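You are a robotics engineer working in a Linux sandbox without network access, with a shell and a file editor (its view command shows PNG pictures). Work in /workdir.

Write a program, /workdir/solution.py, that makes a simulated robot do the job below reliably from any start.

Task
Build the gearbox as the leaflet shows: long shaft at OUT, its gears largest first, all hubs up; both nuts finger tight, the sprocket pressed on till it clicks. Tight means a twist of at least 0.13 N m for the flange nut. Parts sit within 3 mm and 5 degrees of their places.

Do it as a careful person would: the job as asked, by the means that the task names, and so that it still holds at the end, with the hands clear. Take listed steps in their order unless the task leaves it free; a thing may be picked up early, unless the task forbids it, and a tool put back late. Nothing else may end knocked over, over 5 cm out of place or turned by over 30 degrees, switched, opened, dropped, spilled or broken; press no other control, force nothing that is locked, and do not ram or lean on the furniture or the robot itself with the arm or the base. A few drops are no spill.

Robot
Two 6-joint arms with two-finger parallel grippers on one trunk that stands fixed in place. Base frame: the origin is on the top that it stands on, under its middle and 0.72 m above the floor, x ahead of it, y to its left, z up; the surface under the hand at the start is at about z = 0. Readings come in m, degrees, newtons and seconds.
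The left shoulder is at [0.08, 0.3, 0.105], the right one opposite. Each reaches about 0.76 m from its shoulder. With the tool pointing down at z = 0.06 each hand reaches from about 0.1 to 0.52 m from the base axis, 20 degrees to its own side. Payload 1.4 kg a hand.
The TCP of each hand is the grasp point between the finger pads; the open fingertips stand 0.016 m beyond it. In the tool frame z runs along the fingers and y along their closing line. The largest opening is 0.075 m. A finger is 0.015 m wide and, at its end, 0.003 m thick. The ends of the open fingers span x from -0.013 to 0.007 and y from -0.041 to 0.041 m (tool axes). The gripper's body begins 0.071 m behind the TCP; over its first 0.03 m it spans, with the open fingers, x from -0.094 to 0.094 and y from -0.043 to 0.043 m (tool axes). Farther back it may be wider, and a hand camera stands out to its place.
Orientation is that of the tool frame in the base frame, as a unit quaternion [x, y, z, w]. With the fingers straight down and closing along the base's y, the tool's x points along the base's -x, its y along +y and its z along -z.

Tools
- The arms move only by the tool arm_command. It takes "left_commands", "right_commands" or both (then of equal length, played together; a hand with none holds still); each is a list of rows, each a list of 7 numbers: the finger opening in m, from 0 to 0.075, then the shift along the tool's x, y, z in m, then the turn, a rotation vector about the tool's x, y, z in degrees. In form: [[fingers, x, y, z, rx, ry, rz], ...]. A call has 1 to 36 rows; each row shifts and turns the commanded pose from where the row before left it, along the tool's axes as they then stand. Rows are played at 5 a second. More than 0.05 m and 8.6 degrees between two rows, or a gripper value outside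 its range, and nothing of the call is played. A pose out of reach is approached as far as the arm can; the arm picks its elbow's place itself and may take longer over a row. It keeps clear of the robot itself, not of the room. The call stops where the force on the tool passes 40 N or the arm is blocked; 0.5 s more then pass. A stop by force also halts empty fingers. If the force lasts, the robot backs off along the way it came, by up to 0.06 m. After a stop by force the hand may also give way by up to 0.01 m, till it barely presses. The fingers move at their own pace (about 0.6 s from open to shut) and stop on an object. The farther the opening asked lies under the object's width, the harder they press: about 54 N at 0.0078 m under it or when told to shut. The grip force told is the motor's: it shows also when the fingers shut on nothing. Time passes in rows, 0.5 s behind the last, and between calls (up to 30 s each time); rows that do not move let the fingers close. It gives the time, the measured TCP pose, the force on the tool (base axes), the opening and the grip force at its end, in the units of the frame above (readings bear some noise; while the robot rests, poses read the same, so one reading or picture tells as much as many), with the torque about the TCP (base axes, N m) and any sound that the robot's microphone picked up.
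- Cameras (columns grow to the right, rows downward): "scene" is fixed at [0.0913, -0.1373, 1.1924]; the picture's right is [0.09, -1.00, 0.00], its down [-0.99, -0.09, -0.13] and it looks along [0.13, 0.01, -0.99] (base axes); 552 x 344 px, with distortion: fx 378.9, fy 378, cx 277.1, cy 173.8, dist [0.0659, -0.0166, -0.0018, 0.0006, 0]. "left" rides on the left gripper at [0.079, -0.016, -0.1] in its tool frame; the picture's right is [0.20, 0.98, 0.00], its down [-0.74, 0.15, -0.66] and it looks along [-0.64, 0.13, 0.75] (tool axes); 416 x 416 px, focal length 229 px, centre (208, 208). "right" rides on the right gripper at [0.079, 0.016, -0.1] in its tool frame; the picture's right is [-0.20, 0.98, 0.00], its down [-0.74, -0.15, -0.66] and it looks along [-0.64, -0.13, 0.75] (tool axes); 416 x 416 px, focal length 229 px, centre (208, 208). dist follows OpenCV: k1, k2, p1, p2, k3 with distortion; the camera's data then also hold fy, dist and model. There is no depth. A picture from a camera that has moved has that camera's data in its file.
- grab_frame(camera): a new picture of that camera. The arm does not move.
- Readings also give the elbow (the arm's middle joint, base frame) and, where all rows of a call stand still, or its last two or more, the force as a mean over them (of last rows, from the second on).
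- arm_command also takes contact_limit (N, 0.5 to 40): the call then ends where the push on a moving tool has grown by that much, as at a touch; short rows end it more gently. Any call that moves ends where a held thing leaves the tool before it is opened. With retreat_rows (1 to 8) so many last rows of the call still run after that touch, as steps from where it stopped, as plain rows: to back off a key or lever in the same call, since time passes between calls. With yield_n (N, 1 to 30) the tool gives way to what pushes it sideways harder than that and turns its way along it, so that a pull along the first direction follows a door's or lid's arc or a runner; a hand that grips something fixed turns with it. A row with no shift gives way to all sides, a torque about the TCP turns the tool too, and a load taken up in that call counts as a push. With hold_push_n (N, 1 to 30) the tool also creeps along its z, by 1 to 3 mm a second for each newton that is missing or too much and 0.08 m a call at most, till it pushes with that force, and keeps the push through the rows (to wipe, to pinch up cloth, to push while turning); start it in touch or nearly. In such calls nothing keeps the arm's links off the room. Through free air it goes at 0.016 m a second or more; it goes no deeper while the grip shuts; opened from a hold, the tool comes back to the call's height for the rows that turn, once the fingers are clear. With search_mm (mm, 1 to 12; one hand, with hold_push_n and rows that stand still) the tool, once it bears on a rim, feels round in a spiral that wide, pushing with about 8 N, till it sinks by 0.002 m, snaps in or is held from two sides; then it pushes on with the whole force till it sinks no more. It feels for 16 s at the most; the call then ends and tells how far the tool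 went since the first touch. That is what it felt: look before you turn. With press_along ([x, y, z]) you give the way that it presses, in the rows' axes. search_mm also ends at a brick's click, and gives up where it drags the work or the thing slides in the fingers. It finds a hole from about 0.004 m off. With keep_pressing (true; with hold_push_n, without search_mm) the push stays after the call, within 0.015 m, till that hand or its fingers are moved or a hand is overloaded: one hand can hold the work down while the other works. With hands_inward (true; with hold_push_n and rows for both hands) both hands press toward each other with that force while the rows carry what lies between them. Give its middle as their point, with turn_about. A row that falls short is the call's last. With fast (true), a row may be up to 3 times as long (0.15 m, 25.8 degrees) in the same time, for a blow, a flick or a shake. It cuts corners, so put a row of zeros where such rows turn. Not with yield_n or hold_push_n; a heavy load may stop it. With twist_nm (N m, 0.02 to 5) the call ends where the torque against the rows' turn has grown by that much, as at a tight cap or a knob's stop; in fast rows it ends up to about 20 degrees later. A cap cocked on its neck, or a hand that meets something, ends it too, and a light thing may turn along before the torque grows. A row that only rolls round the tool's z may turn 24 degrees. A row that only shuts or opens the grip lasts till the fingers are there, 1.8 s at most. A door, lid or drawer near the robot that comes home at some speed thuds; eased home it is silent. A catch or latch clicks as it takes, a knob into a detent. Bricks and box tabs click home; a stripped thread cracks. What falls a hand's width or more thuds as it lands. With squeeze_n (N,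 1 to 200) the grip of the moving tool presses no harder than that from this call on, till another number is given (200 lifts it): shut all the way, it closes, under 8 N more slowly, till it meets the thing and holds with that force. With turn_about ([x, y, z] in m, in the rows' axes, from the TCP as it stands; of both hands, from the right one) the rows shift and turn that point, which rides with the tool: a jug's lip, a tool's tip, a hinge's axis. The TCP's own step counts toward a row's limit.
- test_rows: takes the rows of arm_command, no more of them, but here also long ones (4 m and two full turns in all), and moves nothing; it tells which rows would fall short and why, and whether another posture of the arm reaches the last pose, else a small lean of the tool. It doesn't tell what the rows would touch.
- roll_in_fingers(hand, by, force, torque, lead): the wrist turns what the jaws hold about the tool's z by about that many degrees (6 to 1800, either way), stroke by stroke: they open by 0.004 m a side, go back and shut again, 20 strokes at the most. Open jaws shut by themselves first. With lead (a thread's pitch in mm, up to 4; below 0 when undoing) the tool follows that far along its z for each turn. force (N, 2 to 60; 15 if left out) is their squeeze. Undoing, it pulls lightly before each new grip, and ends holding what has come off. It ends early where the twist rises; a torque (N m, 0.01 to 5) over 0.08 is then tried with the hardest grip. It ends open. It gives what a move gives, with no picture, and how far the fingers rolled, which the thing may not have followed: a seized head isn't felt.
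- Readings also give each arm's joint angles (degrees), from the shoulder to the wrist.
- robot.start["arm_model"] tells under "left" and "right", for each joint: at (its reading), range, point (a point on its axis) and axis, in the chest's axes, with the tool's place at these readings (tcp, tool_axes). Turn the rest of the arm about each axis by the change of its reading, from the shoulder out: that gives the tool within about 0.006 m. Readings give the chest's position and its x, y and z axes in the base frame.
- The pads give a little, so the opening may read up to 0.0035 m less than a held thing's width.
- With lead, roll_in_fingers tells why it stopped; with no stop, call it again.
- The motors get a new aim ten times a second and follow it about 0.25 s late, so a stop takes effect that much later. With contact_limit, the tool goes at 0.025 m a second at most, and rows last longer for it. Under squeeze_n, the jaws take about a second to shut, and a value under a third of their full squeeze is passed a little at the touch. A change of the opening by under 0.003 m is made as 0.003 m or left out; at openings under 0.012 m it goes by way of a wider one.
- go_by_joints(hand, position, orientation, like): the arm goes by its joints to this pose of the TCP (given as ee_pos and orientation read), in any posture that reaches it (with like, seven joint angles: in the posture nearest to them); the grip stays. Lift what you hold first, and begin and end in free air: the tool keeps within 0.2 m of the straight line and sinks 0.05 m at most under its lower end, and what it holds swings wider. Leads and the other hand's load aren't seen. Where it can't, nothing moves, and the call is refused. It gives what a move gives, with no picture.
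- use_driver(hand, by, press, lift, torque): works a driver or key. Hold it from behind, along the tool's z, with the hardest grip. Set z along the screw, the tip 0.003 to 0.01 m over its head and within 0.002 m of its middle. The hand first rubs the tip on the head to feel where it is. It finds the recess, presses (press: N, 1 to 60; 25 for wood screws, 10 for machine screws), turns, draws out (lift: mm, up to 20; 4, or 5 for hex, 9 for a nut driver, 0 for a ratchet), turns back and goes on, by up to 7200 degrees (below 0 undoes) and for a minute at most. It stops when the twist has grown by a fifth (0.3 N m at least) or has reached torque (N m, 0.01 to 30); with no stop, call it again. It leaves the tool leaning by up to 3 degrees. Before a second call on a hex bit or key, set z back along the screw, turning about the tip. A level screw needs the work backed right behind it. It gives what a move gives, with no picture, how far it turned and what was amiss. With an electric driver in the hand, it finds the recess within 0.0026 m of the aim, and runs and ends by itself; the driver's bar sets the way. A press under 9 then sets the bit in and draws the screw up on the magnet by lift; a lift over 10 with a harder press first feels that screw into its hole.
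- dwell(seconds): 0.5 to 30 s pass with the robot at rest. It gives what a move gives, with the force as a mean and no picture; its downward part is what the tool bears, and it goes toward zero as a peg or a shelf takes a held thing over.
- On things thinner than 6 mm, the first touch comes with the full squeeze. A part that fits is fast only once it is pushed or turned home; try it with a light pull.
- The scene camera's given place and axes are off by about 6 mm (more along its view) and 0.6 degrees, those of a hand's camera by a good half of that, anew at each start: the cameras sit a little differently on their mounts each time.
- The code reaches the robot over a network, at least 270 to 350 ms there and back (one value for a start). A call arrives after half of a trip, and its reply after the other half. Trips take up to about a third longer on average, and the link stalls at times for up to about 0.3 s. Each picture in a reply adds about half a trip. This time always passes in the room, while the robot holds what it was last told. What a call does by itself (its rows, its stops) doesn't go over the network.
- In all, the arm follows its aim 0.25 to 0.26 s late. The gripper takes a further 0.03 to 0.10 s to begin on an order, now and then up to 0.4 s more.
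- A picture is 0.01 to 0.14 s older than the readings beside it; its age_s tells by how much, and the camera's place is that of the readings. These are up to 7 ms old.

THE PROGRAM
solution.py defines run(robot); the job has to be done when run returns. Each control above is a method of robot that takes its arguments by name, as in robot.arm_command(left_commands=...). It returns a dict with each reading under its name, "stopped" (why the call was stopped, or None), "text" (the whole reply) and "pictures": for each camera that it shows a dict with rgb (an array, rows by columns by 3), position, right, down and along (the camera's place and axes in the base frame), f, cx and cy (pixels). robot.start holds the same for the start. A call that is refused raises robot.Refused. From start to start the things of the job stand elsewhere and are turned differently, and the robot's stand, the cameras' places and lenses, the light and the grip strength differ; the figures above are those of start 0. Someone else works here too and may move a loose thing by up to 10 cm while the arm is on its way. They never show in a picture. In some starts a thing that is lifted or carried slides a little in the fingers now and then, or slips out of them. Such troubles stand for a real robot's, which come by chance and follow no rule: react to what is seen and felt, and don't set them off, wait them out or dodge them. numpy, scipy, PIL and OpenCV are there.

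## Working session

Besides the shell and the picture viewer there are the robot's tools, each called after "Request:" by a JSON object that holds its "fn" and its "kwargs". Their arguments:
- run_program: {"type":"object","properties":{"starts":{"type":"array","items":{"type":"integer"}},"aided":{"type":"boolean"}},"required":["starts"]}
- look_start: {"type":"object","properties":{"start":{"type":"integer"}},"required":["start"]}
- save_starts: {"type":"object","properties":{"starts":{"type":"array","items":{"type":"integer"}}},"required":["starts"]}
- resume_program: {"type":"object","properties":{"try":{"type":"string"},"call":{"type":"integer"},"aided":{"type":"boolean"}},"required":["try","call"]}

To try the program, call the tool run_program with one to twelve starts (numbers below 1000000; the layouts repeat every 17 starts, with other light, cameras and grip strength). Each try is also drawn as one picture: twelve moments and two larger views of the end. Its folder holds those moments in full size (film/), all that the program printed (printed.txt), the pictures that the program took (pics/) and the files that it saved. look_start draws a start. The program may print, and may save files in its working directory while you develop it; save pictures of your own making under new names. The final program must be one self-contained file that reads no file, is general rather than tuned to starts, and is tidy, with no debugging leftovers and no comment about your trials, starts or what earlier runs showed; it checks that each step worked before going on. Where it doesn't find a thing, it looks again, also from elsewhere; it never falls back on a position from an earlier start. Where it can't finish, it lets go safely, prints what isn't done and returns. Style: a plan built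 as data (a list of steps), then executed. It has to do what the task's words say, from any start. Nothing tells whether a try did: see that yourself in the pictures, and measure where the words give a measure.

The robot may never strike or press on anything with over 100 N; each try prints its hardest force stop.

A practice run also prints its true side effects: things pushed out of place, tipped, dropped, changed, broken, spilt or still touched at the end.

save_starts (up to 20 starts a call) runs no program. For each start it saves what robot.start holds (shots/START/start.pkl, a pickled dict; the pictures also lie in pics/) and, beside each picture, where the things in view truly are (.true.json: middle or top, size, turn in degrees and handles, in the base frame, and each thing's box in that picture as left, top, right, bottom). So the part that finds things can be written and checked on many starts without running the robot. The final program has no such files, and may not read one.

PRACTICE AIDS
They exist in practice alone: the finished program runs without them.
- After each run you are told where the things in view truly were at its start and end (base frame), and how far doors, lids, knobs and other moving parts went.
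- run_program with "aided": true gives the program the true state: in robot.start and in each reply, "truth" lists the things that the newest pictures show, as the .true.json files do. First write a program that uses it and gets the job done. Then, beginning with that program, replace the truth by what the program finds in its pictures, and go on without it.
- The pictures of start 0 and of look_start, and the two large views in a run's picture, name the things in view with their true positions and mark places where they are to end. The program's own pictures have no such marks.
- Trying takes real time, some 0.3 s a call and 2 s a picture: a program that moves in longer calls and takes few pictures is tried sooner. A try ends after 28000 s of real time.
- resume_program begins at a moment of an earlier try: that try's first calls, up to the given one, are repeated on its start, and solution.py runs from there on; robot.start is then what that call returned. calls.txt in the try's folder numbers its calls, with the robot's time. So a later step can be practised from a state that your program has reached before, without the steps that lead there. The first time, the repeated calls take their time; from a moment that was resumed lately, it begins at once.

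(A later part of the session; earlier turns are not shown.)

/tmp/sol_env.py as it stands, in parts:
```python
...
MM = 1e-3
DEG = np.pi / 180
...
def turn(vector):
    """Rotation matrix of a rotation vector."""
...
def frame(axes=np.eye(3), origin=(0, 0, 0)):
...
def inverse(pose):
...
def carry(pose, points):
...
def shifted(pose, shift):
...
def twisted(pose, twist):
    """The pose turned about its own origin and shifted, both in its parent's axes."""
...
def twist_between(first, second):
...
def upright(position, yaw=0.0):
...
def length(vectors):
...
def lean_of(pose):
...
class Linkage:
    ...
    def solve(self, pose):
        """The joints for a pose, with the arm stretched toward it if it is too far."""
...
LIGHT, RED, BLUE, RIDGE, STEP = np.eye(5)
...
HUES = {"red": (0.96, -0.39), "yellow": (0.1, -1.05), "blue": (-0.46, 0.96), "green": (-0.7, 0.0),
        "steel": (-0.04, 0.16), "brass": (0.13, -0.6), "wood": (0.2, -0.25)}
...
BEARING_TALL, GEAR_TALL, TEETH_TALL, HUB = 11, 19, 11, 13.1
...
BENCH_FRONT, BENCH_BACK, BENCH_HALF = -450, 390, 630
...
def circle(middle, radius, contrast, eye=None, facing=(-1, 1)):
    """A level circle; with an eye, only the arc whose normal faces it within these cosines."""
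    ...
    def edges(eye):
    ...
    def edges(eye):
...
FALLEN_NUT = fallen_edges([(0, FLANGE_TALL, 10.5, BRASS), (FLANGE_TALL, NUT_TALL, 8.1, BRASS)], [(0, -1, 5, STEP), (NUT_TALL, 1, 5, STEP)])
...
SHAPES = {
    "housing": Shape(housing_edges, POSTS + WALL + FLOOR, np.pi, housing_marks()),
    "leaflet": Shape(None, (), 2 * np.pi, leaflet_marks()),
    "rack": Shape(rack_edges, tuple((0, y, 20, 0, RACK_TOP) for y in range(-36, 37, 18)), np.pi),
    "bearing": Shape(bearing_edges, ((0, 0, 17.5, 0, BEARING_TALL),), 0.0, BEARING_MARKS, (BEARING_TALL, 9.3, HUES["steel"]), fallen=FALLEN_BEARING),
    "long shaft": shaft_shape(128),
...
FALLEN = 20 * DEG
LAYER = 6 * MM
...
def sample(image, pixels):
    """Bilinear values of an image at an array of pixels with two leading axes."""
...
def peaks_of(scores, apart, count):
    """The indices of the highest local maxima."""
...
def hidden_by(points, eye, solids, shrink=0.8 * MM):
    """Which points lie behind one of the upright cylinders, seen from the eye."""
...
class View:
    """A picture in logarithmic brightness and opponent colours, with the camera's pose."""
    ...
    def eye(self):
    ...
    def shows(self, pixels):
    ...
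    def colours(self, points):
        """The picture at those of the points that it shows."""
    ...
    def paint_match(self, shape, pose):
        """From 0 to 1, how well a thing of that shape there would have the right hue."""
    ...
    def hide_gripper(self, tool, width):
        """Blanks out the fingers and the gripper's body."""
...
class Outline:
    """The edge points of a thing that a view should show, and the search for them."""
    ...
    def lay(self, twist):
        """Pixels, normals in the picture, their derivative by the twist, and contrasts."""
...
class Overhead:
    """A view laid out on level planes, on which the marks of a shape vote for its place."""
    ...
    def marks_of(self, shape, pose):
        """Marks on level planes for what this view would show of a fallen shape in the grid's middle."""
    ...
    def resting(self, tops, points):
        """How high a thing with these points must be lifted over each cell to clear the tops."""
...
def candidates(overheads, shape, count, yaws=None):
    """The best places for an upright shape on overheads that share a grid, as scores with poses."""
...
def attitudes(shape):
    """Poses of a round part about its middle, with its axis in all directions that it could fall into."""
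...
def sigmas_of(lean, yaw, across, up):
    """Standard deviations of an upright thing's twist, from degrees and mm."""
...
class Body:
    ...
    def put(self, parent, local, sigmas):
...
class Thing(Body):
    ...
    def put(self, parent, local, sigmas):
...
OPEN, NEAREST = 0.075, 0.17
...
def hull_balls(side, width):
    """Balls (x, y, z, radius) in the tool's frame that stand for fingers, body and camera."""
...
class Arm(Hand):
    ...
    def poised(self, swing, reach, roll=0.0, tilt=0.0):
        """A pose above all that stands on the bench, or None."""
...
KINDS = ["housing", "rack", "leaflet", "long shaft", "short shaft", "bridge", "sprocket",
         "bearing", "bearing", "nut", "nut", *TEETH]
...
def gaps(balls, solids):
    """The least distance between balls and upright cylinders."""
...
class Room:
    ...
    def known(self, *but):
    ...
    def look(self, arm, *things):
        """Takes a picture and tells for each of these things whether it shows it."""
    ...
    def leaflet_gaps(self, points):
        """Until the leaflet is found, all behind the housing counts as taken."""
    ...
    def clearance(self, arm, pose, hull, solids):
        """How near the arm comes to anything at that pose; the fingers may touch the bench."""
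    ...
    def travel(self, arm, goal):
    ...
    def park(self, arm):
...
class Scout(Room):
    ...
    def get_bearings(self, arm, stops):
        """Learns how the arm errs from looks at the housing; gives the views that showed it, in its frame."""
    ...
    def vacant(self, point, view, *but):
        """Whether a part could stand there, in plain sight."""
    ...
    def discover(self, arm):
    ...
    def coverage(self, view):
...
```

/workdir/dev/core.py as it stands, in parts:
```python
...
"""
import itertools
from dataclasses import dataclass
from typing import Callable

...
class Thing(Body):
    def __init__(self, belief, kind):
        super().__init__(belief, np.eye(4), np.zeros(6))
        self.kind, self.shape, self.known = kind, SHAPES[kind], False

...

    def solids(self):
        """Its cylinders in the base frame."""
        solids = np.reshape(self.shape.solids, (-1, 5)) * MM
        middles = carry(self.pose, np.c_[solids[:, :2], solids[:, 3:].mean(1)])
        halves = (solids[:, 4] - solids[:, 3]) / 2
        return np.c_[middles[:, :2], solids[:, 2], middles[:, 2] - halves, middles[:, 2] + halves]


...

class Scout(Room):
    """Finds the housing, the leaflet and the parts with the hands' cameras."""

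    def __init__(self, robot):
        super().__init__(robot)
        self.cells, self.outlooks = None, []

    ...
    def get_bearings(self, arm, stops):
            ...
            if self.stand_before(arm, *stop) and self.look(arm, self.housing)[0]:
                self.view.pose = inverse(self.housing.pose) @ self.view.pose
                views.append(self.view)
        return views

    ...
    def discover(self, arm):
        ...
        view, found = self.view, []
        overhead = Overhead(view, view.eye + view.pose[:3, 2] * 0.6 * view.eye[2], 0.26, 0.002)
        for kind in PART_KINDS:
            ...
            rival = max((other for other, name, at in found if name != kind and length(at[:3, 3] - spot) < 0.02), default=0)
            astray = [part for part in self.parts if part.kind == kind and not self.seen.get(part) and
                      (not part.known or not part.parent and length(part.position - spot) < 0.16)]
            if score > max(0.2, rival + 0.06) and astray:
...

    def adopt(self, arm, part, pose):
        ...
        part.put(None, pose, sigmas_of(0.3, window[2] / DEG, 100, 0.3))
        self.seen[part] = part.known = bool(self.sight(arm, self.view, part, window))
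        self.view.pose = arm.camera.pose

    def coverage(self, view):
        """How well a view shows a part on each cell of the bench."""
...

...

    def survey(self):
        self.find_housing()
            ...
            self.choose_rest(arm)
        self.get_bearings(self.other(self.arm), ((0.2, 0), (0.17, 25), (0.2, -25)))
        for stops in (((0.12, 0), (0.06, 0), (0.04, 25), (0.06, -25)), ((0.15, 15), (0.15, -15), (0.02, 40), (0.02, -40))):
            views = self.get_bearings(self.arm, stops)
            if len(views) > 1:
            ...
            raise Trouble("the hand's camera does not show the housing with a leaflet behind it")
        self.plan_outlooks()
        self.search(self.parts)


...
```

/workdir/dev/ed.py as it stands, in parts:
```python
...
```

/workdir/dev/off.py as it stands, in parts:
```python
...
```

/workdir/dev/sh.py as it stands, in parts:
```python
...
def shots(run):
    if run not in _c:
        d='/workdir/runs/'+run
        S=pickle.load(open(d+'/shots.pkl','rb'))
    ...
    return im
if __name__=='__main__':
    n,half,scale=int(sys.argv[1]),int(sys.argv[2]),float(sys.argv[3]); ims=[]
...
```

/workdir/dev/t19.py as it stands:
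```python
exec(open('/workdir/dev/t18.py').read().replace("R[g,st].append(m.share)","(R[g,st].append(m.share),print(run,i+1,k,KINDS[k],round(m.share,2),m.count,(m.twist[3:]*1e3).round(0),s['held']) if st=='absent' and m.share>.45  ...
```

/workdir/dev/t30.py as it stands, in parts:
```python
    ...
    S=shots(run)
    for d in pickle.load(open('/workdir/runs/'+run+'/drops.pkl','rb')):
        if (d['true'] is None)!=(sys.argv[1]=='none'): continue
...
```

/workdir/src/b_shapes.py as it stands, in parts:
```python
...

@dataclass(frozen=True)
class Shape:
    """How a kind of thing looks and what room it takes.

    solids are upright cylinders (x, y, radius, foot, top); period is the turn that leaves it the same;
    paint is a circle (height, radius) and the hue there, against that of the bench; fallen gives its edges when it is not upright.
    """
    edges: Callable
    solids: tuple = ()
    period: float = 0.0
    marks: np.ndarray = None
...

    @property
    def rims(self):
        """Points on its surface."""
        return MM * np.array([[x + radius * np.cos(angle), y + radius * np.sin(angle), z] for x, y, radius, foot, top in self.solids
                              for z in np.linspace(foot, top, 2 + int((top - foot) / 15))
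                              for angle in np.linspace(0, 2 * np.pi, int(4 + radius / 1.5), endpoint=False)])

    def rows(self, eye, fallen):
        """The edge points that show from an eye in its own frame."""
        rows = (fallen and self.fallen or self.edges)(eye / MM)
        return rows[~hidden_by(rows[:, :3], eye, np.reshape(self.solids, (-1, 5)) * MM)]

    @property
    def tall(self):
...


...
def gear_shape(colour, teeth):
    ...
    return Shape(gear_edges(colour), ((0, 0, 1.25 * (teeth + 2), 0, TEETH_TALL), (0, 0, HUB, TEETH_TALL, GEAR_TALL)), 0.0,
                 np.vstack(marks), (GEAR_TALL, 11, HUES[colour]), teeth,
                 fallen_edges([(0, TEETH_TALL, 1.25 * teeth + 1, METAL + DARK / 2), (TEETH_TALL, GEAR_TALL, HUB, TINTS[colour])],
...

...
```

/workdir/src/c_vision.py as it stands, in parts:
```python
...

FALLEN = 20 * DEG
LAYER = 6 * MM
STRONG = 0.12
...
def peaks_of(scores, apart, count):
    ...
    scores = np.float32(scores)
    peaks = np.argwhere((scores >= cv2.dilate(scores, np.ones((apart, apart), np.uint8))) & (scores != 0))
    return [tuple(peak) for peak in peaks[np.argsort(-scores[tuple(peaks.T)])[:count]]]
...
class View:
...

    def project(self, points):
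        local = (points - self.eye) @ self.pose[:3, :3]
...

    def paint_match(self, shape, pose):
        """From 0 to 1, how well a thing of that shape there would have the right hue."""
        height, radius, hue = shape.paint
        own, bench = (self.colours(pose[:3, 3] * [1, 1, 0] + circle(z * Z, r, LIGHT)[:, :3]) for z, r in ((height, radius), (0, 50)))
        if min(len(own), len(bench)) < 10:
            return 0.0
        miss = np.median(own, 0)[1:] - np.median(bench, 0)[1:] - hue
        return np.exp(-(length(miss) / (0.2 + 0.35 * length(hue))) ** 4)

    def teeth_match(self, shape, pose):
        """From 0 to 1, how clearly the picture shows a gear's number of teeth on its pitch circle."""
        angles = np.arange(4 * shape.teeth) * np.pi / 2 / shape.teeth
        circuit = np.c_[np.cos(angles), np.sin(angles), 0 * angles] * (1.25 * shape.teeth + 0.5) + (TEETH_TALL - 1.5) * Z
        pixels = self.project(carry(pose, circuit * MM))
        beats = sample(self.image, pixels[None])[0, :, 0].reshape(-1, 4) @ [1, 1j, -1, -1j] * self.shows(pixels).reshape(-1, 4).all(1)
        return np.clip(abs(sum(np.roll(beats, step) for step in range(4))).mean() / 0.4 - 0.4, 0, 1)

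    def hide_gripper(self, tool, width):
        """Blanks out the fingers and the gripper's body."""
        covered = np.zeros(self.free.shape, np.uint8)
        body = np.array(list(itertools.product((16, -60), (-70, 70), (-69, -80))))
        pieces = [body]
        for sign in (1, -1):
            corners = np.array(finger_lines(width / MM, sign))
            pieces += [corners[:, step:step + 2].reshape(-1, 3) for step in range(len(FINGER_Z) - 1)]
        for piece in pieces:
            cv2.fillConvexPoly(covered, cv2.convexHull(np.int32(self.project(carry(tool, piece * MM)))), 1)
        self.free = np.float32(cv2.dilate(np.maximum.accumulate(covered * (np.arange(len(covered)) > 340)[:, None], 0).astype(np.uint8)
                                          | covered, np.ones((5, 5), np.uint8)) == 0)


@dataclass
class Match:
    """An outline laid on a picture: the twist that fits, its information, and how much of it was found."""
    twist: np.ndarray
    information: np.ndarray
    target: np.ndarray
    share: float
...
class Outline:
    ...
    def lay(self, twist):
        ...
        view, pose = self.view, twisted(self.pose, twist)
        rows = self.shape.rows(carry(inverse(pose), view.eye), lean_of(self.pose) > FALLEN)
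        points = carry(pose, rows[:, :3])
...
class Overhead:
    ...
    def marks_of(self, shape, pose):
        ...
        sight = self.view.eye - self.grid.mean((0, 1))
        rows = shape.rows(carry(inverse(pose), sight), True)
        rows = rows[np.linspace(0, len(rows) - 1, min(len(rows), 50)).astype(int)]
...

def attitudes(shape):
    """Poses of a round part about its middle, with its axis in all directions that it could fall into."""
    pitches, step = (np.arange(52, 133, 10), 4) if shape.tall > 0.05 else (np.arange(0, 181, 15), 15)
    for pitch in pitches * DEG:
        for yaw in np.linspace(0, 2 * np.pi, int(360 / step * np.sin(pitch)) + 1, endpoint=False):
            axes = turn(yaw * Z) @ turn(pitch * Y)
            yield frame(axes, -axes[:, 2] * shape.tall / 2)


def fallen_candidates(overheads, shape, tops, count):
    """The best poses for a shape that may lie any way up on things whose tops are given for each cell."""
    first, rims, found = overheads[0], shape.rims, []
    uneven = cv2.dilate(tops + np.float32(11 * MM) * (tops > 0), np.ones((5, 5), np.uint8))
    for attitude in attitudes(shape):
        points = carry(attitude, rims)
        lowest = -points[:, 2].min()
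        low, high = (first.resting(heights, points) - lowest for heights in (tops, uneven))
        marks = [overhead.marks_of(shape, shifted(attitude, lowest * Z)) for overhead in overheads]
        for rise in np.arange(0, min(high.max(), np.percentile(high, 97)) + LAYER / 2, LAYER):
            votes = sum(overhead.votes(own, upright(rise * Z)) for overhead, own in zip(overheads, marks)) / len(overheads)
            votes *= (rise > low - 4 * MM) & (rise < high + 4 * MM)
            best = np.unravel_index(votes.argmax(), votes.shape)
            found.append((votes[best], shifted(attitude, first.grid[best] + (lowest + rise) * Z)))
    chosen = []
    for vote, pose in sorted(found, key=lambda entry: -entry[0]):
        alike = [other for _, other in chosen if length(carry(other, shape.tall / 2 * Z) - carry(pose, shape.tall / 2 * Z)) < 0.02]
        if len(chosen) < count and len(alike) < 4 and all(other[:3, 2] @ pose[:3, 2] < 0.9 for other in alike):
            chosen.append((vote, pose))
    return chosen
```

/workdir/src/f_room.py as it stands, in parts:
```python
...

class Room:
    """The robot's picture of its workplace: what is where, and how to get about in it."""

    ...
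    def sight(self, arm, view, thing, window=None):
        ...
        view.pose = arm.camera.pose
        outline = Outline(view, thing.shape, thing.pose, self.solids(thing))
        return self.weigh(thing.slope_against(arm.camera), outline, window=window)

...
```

View /workdir/v/b.png

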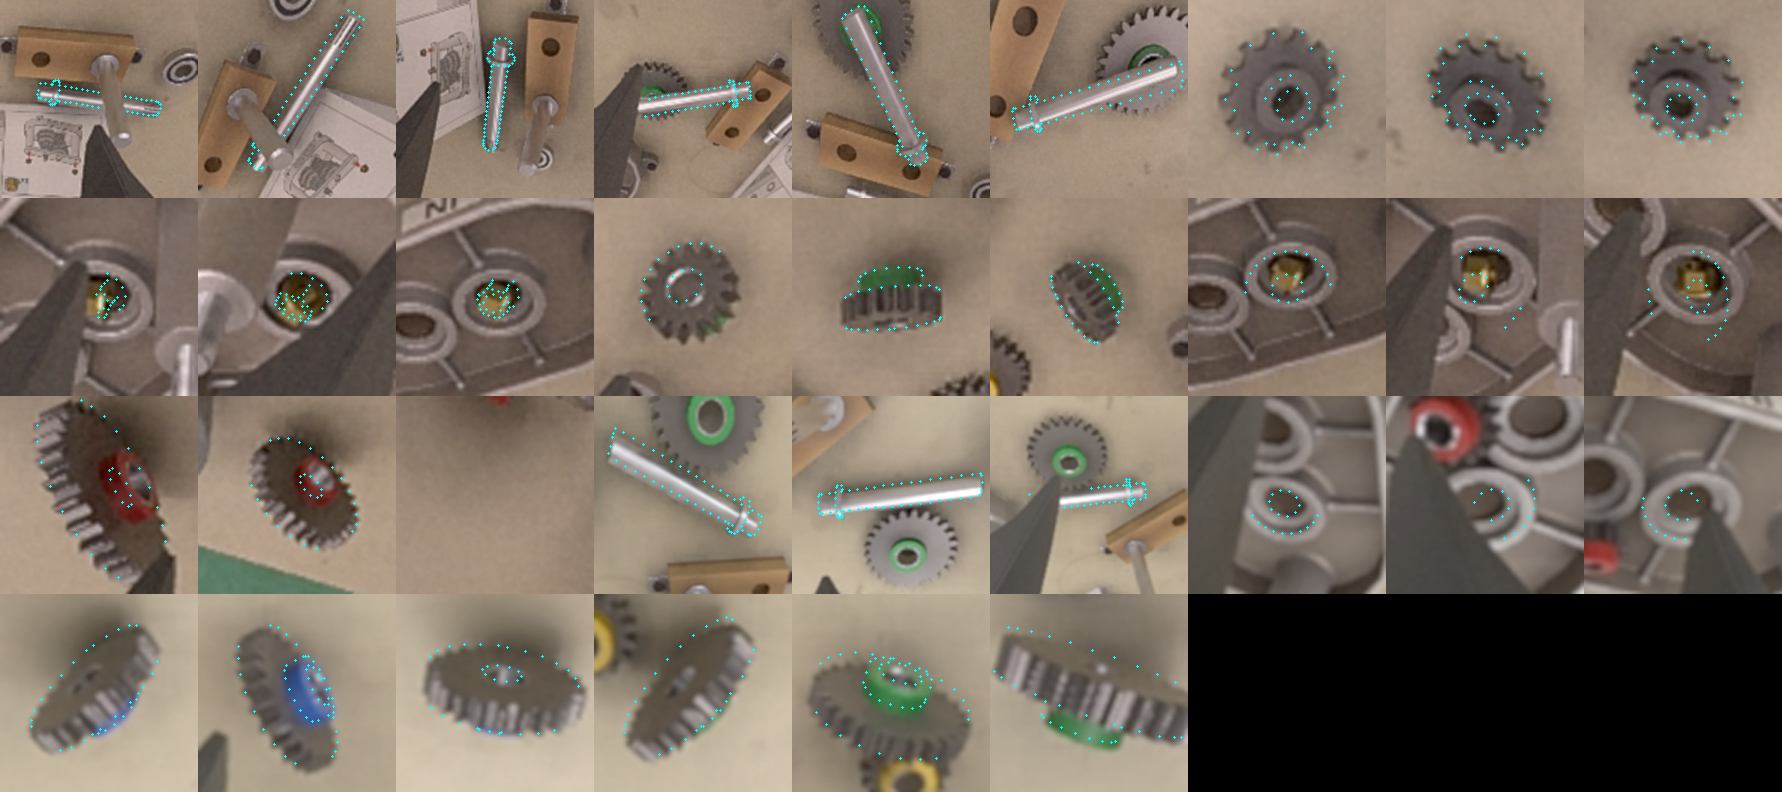

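```bash
cd /workdir; cat > /tmp/e.py <<'E'
import sys; sys.path.insert(0,'/workdir/dev')
from ed import *
sub('a','import itertools\nfrom dataclasses import dataclass\n','import copy\nimport itertools\nfrom dataclasses import dataclass, replace\n')
cut('b','    def rows(self, eye, fallen):','    @property\n    def tall','''    @property
    def lying(self):
        return replace(self, edges=self.fallen or self.edges)

    def rows(self, eye):
        """The edge points that show from an eye in its own frame."""
        rows = self.edges(eye / MM)
        return rows[~hidden_by(rows[:, :3], eye, np.reshape(self.solids, (-1, 5)) * MM)]

    def middle(self, pose):
        return carry(pose, self.tall / 2 * Z)

''')
sub('b','(GEAR_TALL, 11, HUES[colour])','(GEAR_TALL - 1.5, 11, HUES[colour])')
sub('c','self.shape.rows(carry(inverse(pose), view.eye), lean_of(self.pose) > FALLEN)','self.shape.rows(carry(inverse(pose), view.eye))')
sub('c','shape.rows(carry(inverse(pose), sight), True)','shape.rows(carry(inverse(pose), sight))')
sub('c','FALLEN = 20 * DEG\n','')
cut('c','    def paint_match(','    def hide_gripper','''    def paint_match(self, shape, pose):
        """From 0 to 1, how well a thing of that shape there would have the right hue."""
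        height, radius, hue = shape.paint
        painted = circle(height * Z, radius, LIGHT)[:, :3]
        if shape.teeth:
            painted = painted[~hidden_by(painted, carry(inverse(pose), self.eye), np.array(shape.solids[:1]) * MM, -MM)]
        if len(painted) < 6:
            return 0.0
        own, bench = self.colours(carry(pose, painted)), self.colours(pose[:3, 3] * [1, 1, 0] + circle(0 * Z, 50, LIGHT)[:, :3])
        if len(own) < 6 or len(bench) < 10:
            return 0.0
        miss = np.median(own, 0)[1:] - np.median(bench, 0)[1:] - hue
        return np.exp(-(length(miss) / (0.2 + 0.35 * length(hue))) ** 4)

    def teeth_match(self, shape, pose):
        """From 0 to 1, how clearly the picture shows a gear's number of teeth on its pitch circle."""
        angles = np.arange(4 * shape.teeth) * np.pi / 2 / shape.teeth
        height = TEETH_TALL - 1.5 if carry(inverse(pose), self.eye)[2] > 0 else 1.5
        circuit = np.c_[np.cos(angles), np.sin(angles), 0 * angles] * (1.25 * shape.teeth + 0.5) + height * Z
        pixels = self.project(carry(pose, circuit * MM))
        beats = sample(self.image, pixels[None])[0, :, 0].reshape(-1, 4) @ [1, 1j, -1, -1j] * self.shows(pixels).reshape(-1, 4).all(1)
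        return np.clip(abs(sum(np.roll(beats, step) for step in range(4))).mean() / 0.4 - 0.4, 0, 1)

    def posed(self, pose):
        view = copy.copy(self)
        view.pose = pose
        return view

    def coarser(self, shape, pose):
        """The view with pixels no finer than suits the rough outline of a fallen thing."""
        pixel = min(np.ptp(shape.rims, axis=0).max() / 28, 1.3 * MM)
        scale, view = min(length(shape.middle(pose) - self.eye) / self.focal[0] / pixel, 1), copy.copy(self)
        view.image, view.free = (cv2.resize(image, None, fx=scale, fy=scale, interpolation=cv2.INTER_AREA) for image in (self.image, self.free))
        view.focal, view.centre = self.focal * scale, self.centre * scale
        return view

''')
cut('c','def attitudes(',None,'''def attitudes(shape):
    """Poses of a round part about its middle, with its axis in all directions that it could fall into."""
    pitches, step = (np.r_[0, 52:133:10], 4) if shape.tall > 0.05 else (np.arange(0, 181, 15), 15)
    for pitch in pitches * DEG:
        for yaw in np.linspace(0, 2 * np.pi, int(360 / step * np.sin(pitch)) + 1, endpoint=False):
            axes = turn(yaw * Z) @ turn(pitch * Y)
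            yield frame(axes, -axes[:, 2] * shape.tall / 2)


def fallen_candidates(overheads, shape, tops, supports, count):
    """The best poses for a part that lies any way up, given for each cell the least and the most height under it."""
    first, rims, found, chosen = overheads[0], shape.rims[::2], [], []
    for attitude in attitudes(shape):
        points = carry(attitude, rims)
        lowest = -points[:, 2].min()
        low, high = (first.resting(heights, points) - lowest for heights in (tops, supports))
        marks = [overhead.marks_of(shape, shifted(attitude, lowest * Z)) for overhead in overheads]
        for rise in np.arange(0, high.max() + LAYER / 2, LAYER):
            votes = sum(overhead.votes(own, upright(rise * Z)) for overhead, own in zip(overheads, marks)) / len(overheads)
            votes *= (rise > low - 4 * MM) & (rise < high + 4 * MM)
            found += [(votes[peak], shifted(attitude, first.grid[peak] + (lowest + rise) * Z)) for peak in peaks_of(votes * (votes > 0.3), 15, 3)]
    for vote, pose in sorted(found, key=lambda entry: -entry[0])[:3000]:
        alike = [other for _, other in chosen if length(shape.middle(other) - shape.middle(pose)) < 0.02]
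        if len(chosen) < count and len(alike) < 4 and all(other[:3, 2] @ pose[:3, 2] < 0.9 for other in alike):
            chosen.append((vote, pose))
    return chosen


def fit_fallen(views, shape, pose, solids):
    """Refines a fallen part's pose on several views; gives how much they look like it, and the pose."""
    lean = 3 if shape.tall > 0.05 else 8
    spread, noise = np.diag(sigmas_of(lean, lean, 2.5, 2) ** 2), np.diag(sigmas_of(0.5, 0.5, 1.5, 1.5) ** 2)
    for narrowing in (1, 4):
        matches = [Outline(view, shape, pose, solids).match(spread / narrowing + noise, 1) for view in views]
        information, target = np.linalg.inv(spread / narrowing), np.zeros(6)
        for match in filter(None, matches):
            damping = np.linalg.inv(np.eye(6) + match.information @ noise)
            information, target = information + damping @ match.information, target + damping @ match.target
        pose = grounded(shape, twisted(pose, np.linalg.solve(information, target)))
    return sum(match.score for match in filter(None, matches)) / len(views) * fallen_paint(views, shape, pose), pose


def fallen_paint(views, shape, pose):
    """From 0 to 1, how clearly the views show a gear's hub or teeth, or a nut's brass."""
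    if shape.teeth:
        return max(max(view.paint_match(shape, pose), view.teeth_match(shape, pose)) for view in views)
    return max(view.paint_match(shape, pose) for view in views) if shape.fallen is FALLEN_NUT else 1.0


def grounded(shape, pose):
    """The pose, raised if the thing would lie under the bench's top."""
    return shifted(pose, max(-carry(pose, shape.rims)[:, 2].min(), 0) * Z)
''')
sub('c','peaks = np.argwhere((scores >=','peaks = np.argwhere((scores >=')
sub('d','self.kind, self.shape, self.known = kind, SHAPES[kind], False','''self.kind, self.shape = kind, SHAPES[kind]
        self.known = self.dropped = self.fallen = False''')
sub('d','''        """Its cylinders in the base frame."""
''','''        """Its cylinders in the base frame."""
        if self.leaning:
            points = carry(self.pose, self.shape.rims)
            return np.c_[points[:, :2], np.full(len(points), 3 * MM), points[:, 2] - 3 * MM, points[:, 2] + 3 * MM]
''')
sub('d','''    def solids(self):
''','''    @property
    def leaning(self):
        return lean_of(self.pose) > 20 * DEG

    def solids(self):
''')
sub('f','''        outline = Outline(view, thing.shape, thing.pose, self.solids(thing))
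''','''        view, shape = (view.coarser(thing.shape, thing.pose), thing.shape.lying) if thing.leaning else (view, thing.shape)
        outline = Outline(view, shape, thing.pose, self.solids(thing))
''')
sub('f','''class Room:
''','''def heights(points, solids, margin):
    """The top of the highest of these cylinders, widened by a margin, at each point."""
    tops = np.zeros(points.shape[:-1], np.float32)
    for x, y, radius, _, top in solids:
        tops[(length(points[..., :2] - [x, y]) < radius + margin) & (tops < top)] = top
    return tops


class Room:
''')
sub('g','self.cells, self.outlooks = None, []','self.cells, self.outlooks, self.mistakes = None, [], []')
sub('g','''                self.view.pose = inverse(self.housing.pose) @ self.view.pose
                views.append(self.view)
''','''                views.append(self.view.posed(inverse(self.housing.pose) @ self.view.pose))
                if self.leaflet.known:
                    self.discover(arm)
''')
sub('g','''        self.get_bearings(self.other(self.arm), ((0.2, 0), (0.17, 25), (0.2, -25)))
''','')
sub('g','''        self.plan_outlooks()
''','''        self.get_bearings(self.other(self.arm), ((0.2, 0), (0.17, 25), (0.2, -25)))
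        self.plan_outlooks()
''')
sub('g','''not self.seen.get(part) and
''','''not self.seen.get(part) and not (part.dropped and "shaft" in kind) and
''')
sub('g','''        self.seen[part] = part.known = bool(self.sight(arm, self.view, part, window))
''','''        self.seen[part] = part.known = bool(self.sight(arm, self.view, part, window))
        part.fallen = False
''')
cut('g','    def coverage(self','    def survey(self)','''    def coverage(self, view, points, solids):
        """How well a view shows a part at each of these points."""
        sight = view.eye - points
        quality = np.clip((0.48 - length(sight)) / 0.12, 0, 1) * np.clip((sight[:, 2] / length(sight) - 0.45) / 0.25, 0, 1)
        for offset in (X, -X, Y, -Y):
            near = np.flatnonzero(quality)
            if len(near):
                quality[near] *= view.shows(view.project(points[near] + 0.03 * offset))
        near = np.flatnonzero(quality)
        quality[near] *= ~hidden_by(points[near], view.eye, solids, -0.008)
        quality[near] *= self.leaflet_gaps(np.linspace(points[near], view.eye, 12)).min(0) > 0.005
        return quality

    def plan_outlooks(self):
        """Lists the poses from which a hand can look at the bench, with what each would show."""
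        grid = itertools.product(range(BENCH_FRONT + 20, BENCH_BACK - 10, 30), range(30 - BENCH_HALF, BENCH_HALF, 30), [10])
        cells, solids = carry(self.housing.pose, np.array(list(grid)) * MM), self.solids(*self.parts)
        self.cells = np.array([cell for cell in cells if self.leaflet_gaps(cell) > 0.02 and gaps(np.array([[*cell, 0]]), solids) > 0.01])
        for arm in self.arms:
            blank, hull = View(self.robot.start["pictures"][arm.side]).posed(arm.camera.pose), hull_balls(arm.side, OPEN)
            blank.hide_gripper(arm.pose, OPEN)
            for swing, reach, roll in itertools.product(np.arange(-130, 131, 15) * DEG, np.arange(0.18, 0.55, 0.07), np.arange(-90, 91, 45) * DEG):
                pose = arm.poised(swing, reach, roll)
                if pose is not None and self.clearance(arm, pose, hull, solids) > 0.03:
                    view = blank.posed(pose @ arm.camera.local)
                    self.outlooks.append(Outlook(arm, pose, view, self.coverage(view, self.cells, solids)))

    def effort(self, outlook):
        arm, other = outlook.arm, self.other(outlook.arm)
        twist = twist_between(arm.pose, outlook.pose)
        return 1 + length(twist[:3]) / 5 + length(twist[3:]) + (other.miss(self.rests[other]) > 0.03) / 2

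    def look_from(self, outlook):
        """Goes there and looks for parts; tells whether it got there."""
        arm = outlook.arm
        try:
            self.park(self.other(arm))
            arm.opening = OPEN
            self.travel(arm, outlook.pose)
        except Trouble:
            return False
        self.look(arm)
        self.discover(arm)
        return True

    def relief(self, part, grid):
        """The least and the most height at which a fallen part could rest on each cell."""
        solids = np.vstack([thing.solids() for thing in self.known(part, self.leaflet)])
        broad = solids[(solids[:, 2] > 0.015) | (solids[:, 4] < 0.04)] + [0, 0, 0, 0, 0.01]
        tops = heights(grid, self.solids(part, self.rack), -4 * MM) + np.float32(self.leaflet_gaps(grid + 0.02 * Z) < -0.005)
        return tops, heights(grid, broad, 4 * MM)

    def distrust(self, part, point):
        """A factor for finds at a place where the part was sought in vain."""
        return 0.6 ** sum(thing is part and length((where - point)[:2]) < 0.025 for thing, where in self.mistakes)

    def inspect(self, part, point):
        """Looks at a place from three sides for a part that may lie any way up."""
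        solids, shape, views, eyes = self.solids(part), part.shape.lying, [], []
        spots = point * [1, 1, 0] + np.array(list(itertools.product(*[np.arange(-2, 3) * 0.02] * 2, [0.02])))
        spots[:, 2] += heights(spots, solids, 0.008)
        worths = [self.coverage(outlook.view, spots, solids).mean() / self.effort(outlook) ** 0.3 for outlook in self.outlooks]
        while len(views) < 3 and len(eyes) < 6 and not part.known:
            apart = [min([1, *(length(outlook.view.eye - eye) / 0.15 for eye in eyes)]) for outlook in self.outlooks]
            outlook = self.outlooks[np.argmax(np.multiply(worths, apart))]
            eyes.append(outlook.view.eye)
            if self.look_from(outlook):
                views.append(self.view)
        if part.known or not views or not shape.fallen:
            return
        overheads = [Overhead(view, point, 0.09 + shape.tall / 2, 2 * MM + shape.tall / 150) for view in views]
        found = []
        for vote, pose in fallen_candidates(overheads, shape, *self.relief(part, overheads[0].grid), 24):
            if fallen_paint(views, shape, pose) > 0.1:
                likeness, pose = fit_fallen(views, shape, pose, solids)
                found.append((vote * likeness * self.distrust(part, shape.middle(pose)), pose))
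        score, pose = max(found, key=lambda entry: entry[0], default=(0, None))
        if score > 0.2:
            part.put(None, pose, sigmas_of(4, 4, 4, 2))
            part.fallen = True

    def hunches(self, part):
        """Places in the last picture that look somewhat like the part, upright or fallen."""
        view, shape = self.view, part.shape.lying
        if not shape.fallen:
            found = candidates([Overhead(view, view.aim, 0.26, 0.002)], shape, 2)
            return [pose[:3, 3] for vote, pose in found if vote > 0.28 and self.vacant(pose[:3, 3], view)]
        overhead = Overhead(view, view.aim, 0.26, 3 * MM)
        tops, supports = self.relief(part, overhead.grid)
        found = fallen_candidates([overhead], shape, tops, 0 * supports, 12)
        return [shape.middle(pose) for vote, pose in found if vote * fallen_paint([view], shape, pose) > 0.55
                and self.vacant(shape.middle(pose) * [1, 1, 0], view)]

    def survey_bench(self, chances, looks):
        """Looks again and again where the chances left are best; yields after each look."""
        outlooks = list(self.outlooks)
        for _ in range(looks):
            outlook = outlooks.pop(int(np.argmax([chances @ outlook.quality / self.effort(outlook) for outlook in outlooks])))
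            if self.look_from(outlook):
                chances = chances * (1 - 0.9 * self.coverage(self.view, self.cells, self.solids(*self.parts)))
                yield

    def search(self, part, around=None):
        """Looks for a part where it was lost, at what looks like it on the bench, and in the housing."""
        inspected, chances = [], np.ones(len(self.cells))

        def follow_up(points):
            for point in points:
                if not part.known and all(length((point - other)[:2]) > 0.05 for other in inspected):
                    inspected.append(point)
                    self.inspect(part, point)
            return part.known

        if around is not None:
            chances = np.exp(-length(self.cells - around * [1, 1, 0]) / 0.1)
            if follow_up([around] + [self.housing.position] * int(length((around - self.housing.position)[:2]) < 0.14)):
                return
        for _ in self.survey_bench(chances, 22):
            if part.known or len(inspected) < 8 and follow_up(self.hunches(part)[:2]):
                return
        follow_up(carry(self.housing.pose, np.array([[0, 0, 0], [0.08, 0.07, 0], [0.08, -0.07, 0]])))

''')
sub('g','''        self.search(self.parts)
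''','''        for _ in self.survey_bench(np.ones(len(self.cells)), 16):
            if all(part.known for part in self.parts):
                break
''')
sub('g','Overhead(view, view.eye + view.pose[:3, 2] * 0.6 * view.eye[2], 0.26, 0.002)','Overhead(view, view.aim, 0.26, 0.002)')
sub('c','''    def project(self, points):''','''    @property
    def aim(self):
        """About the middle of the bench that a hand's camera shows."""
        return self.eye + self.pose[:3, 2] * 0.6 * self.eye[2]

    def project(self, points):''')
sub('g','class Scout(Room):','''@dataclass(frozen=True)
class Outlook:
    """A pose of a hand, its camera's view from there, and how well that shows each cell of the bench."""
    arm: Arm
    pose: np.ndarray
    view: View
    quality: np.ndarray


class Scout(Room):''')
E
python /tmp/e.py; cat > dev/t31.py <<'E'
from sh import *
import time
def room_of(s,k):
    rb=Null(); rb.start=u.start(0); room=Job(rb)
    for i,(t,p) in enumerate(zip(room.things,s['poses'])):
        if p is not None and i!=k: t.put(None,p,np.zeros(6))
    return room
def cases(runs):
    for run in runs:
        for j,d in enumerate(pickle.load(open('/workdir/runs/'+run+'/drops.pkl','rb'))): yield run,j,d
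def paint(v,shape,pose,solids,half=45,scale=2.2):
    c=np.clip(np.int32(v.project(carry(pose,shape.tall/2*Z))),half,416-half); o=c-half
    im=cv2.resize(v.rgb[o[1]:o[1]+2*half,o[0]:o[0]+2*half],None,fx=scale,fy=scale,interpolation=cv2.INTER_CUBIC); im=np.uint8(255*(im/255.)**.7)
    for p in Outline(v,shape,pose,solids).lay(np.zeros(6))[0][::2]: cv2.circle(im,tuple(np.int32((p-o)*scale)),1,(0,255,255),-1)
    return im
def fmt(shape,p): return '%d,%d,%d/%d'%(*shape.middle(p)*1e3,lean_of(p)/DEG)
if __name__=='__main__':
  for run,j,d in cases(sys.argv[2:]):
    if j%2!=int(sys.argv[1]): continue
    S=shots(run); ss=[S[i] for i in d['shots'][:3]]; V=[viewof(s) for s in ss]; k=d['k']; shape=SHAPES[KINDS[k]].lying; t0=time.time(); room=room_of(ss[-1],k); part=room.things[k]
    O=[Overhead(v,d['spot'],.09+shape.tall/2,2*MM+shape.tall/150) for v in V]
    c=fallen_candidates(O,shape,*room.relief(part,O[0].grid),24); t1=time.time()-t0
    c=sorted([(v,*fit_fallen(V,shape,p,room.solids())) for v,p in c if fallen_paint(V,shape,p)>.1],key=lambda x:-x[0]*x[1]); t2=time.time()-t0
    close=[]
    for i in d['shots'][3:]:
        m=c and Outline(viewof(S[i]).coarser(shape,c[0][2]),shape,c[0][2],room.solids()).match(np.diag(sigmas_of(4,4,4,2)**2)); close.append(m and '%.2f %s'%(m.share,fmt(shape,twisted(c[0][2],m.twist))))
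    room.view=V[0]; t0=time.time(); h=room.hunches(part)
    print(run[-2:],j,KINDS[k],'%.0f/%.0f/%.0fs'%(t1,t2,time.time()-t0),d['true'] and d['true']['tilt'],' '.join('%.2f*%.2f@%s'%(v,m,fmt(shape,p)) for v,m,p in c[:2]),close,'H',[int(length((x-shape.middle(c[0][2]))[:2])*1e3) if c else -1 for x in h[:5]],flush=True)
E
cd dev; export OMP_NUM_THREADS=1; R="023_start20 023_start26 023_start28"; (timeout 560 python t31.py 0 $R > /tmp/a0.txt 2>&1 & timeout 560 python t31.py 1 $R > /tmp/a1.txt 2>&1; wait); sort /tmp/a0.txt /tmp/a1.txt
```

```text
20 0 long shaft 34/55/9s 92 0.59*0.57@507,341,12/94 0.56*0.44@510,343,16/85 [] H [296, 296, 236, 74, 43]
20 1 short shaft 30/53/8s 90 0.72*0.59@398,301,27/87 0.65*0.48@394,304,30/100 ['0.63 399,303,24/88', '0.85 398,301,26/87'] H [18, 3, 12, 21, 8]
20 2 sprocket 3/18/3s 0 0.63*0.51@564,-168,9/4 0.66*0.39@561,-169,10/167 ['0.68 560,-169,12/1', '0.59 562,-169,10/3'] H [10, 5, 8, 8, 21]
20 3 bearing 7/23/2s 0 0.82*0.80@324,470,6/3 0.81*0.81@324,470,6/176 ['0.85 324,470,5/1', '0.14 333,459,8/4'] H [5, 7, 1, 1, 226]
20 4 nut 7/11/2s 0 0.82*0.47@237,105,6/5 0.81*0.46@237,105,6/174 ['0.69 238,105,3/3', '0.69 237,103,3/1'] H [2, 5, 2, 2]
20 5 nut 7/11/2s 101 0.62*0.51@335,128,21/13 0.61*0.48@336,126,17/148 ['0.46 336,128,21/11'] H [101, 102, 101, 98]
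20 6 small green gear 8/25/3s 128 0.82*0.65@209,32,18/123 0.71*0.65@209,33,18/123 ['0.75 209,35,18/125', '0.79 209,32,16/122'] H [4, 1, 4, 2]
20 7 large yellow gear 9/24/3s None 0.84*0.62@186,-67,11/171 0.69*0.62@187,-68,10/173 [] H [0, 3, 2, 0]
20 8 small yellow gear 9/26/3s None 0.56*0.44@340,125,33/106 0.54*0.39@342,130,32/113 [] H [240]
20 9 large red gear 4/12/3s None 0.50*0.36@-4,-105,34/104 0.54*0.30@-3,-118,24/141 [] H [6, 11, 6, 10]
26 0 short shaft 28/51/8s 93 0.53*0.52@586,170,64/1 0.58*0.44@531,221,10/93 ['0.77 587,170,62/3', '0.60 588,169,61/4'] H [78, 76, 76, 75, 77]
26 1 bearing 9/26/3s None 0.72*0.77@383,307,5/179 0.70*0.77@383,307,5/0 [] H [141, 141, 7, 190, 4]
26 2 small red gear 9/26/3s None 0.52*0.33@361,105,24/122 0.47*0.36@372,107,24/150 [] H []
26 3 small yellow gear 9/26/3s None 0.66*0.50@451,348,13/10 0.64*0.42@452,347,13/157 [] H [1, 3, 4, 1]
26 4 large blue gear 3/9/3s None 0.69*0.51@462,485,31/89 0.60*0.24@467,471,19/157 [] H []
26 5 small blue gear 8/26/3s None 0.88*0.53@261,-131,12/6 0.78*0.31@259,-128,14/155 [] H [19]
26 6 large green gear 7/23/3s None 0.66*0.51@415,384,33/89 0.52*0.21@417,371,29/138 [] H [11, 15]
28 0 long shaft 32/52/9s 0 0.54*0.51@462,285,68/0 0.43*0.41@515,206,12/89 ['0.74 461,284,69/1', '0.49 461,285,68/1'] H [176, 153, 174, 71, 156]
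28 1 short shaft 29/52/8s 90 0.52*0.47@459,286,63/1 0.44*0.30@443,303,48/47 [None, None] H [165, 168]
28 2 sprocket 4/29/4s 0 0.64*0.56@583,-153,8/2 0.66*0.43@579,-155,9/170 [] H [7, 10, 16, 10, 170]
28 3 bearing 8/25/2s None 0.77*0.71@228,420,6/2 0.74*0.71@228,420,6/177 [] H [5, 5, 2, 5, 192]
28 4 large yellow gear 10/27/3s None 0.52*0.38@347,151,37/22 0.57*0.23@303,158,52/93 [] H []
```

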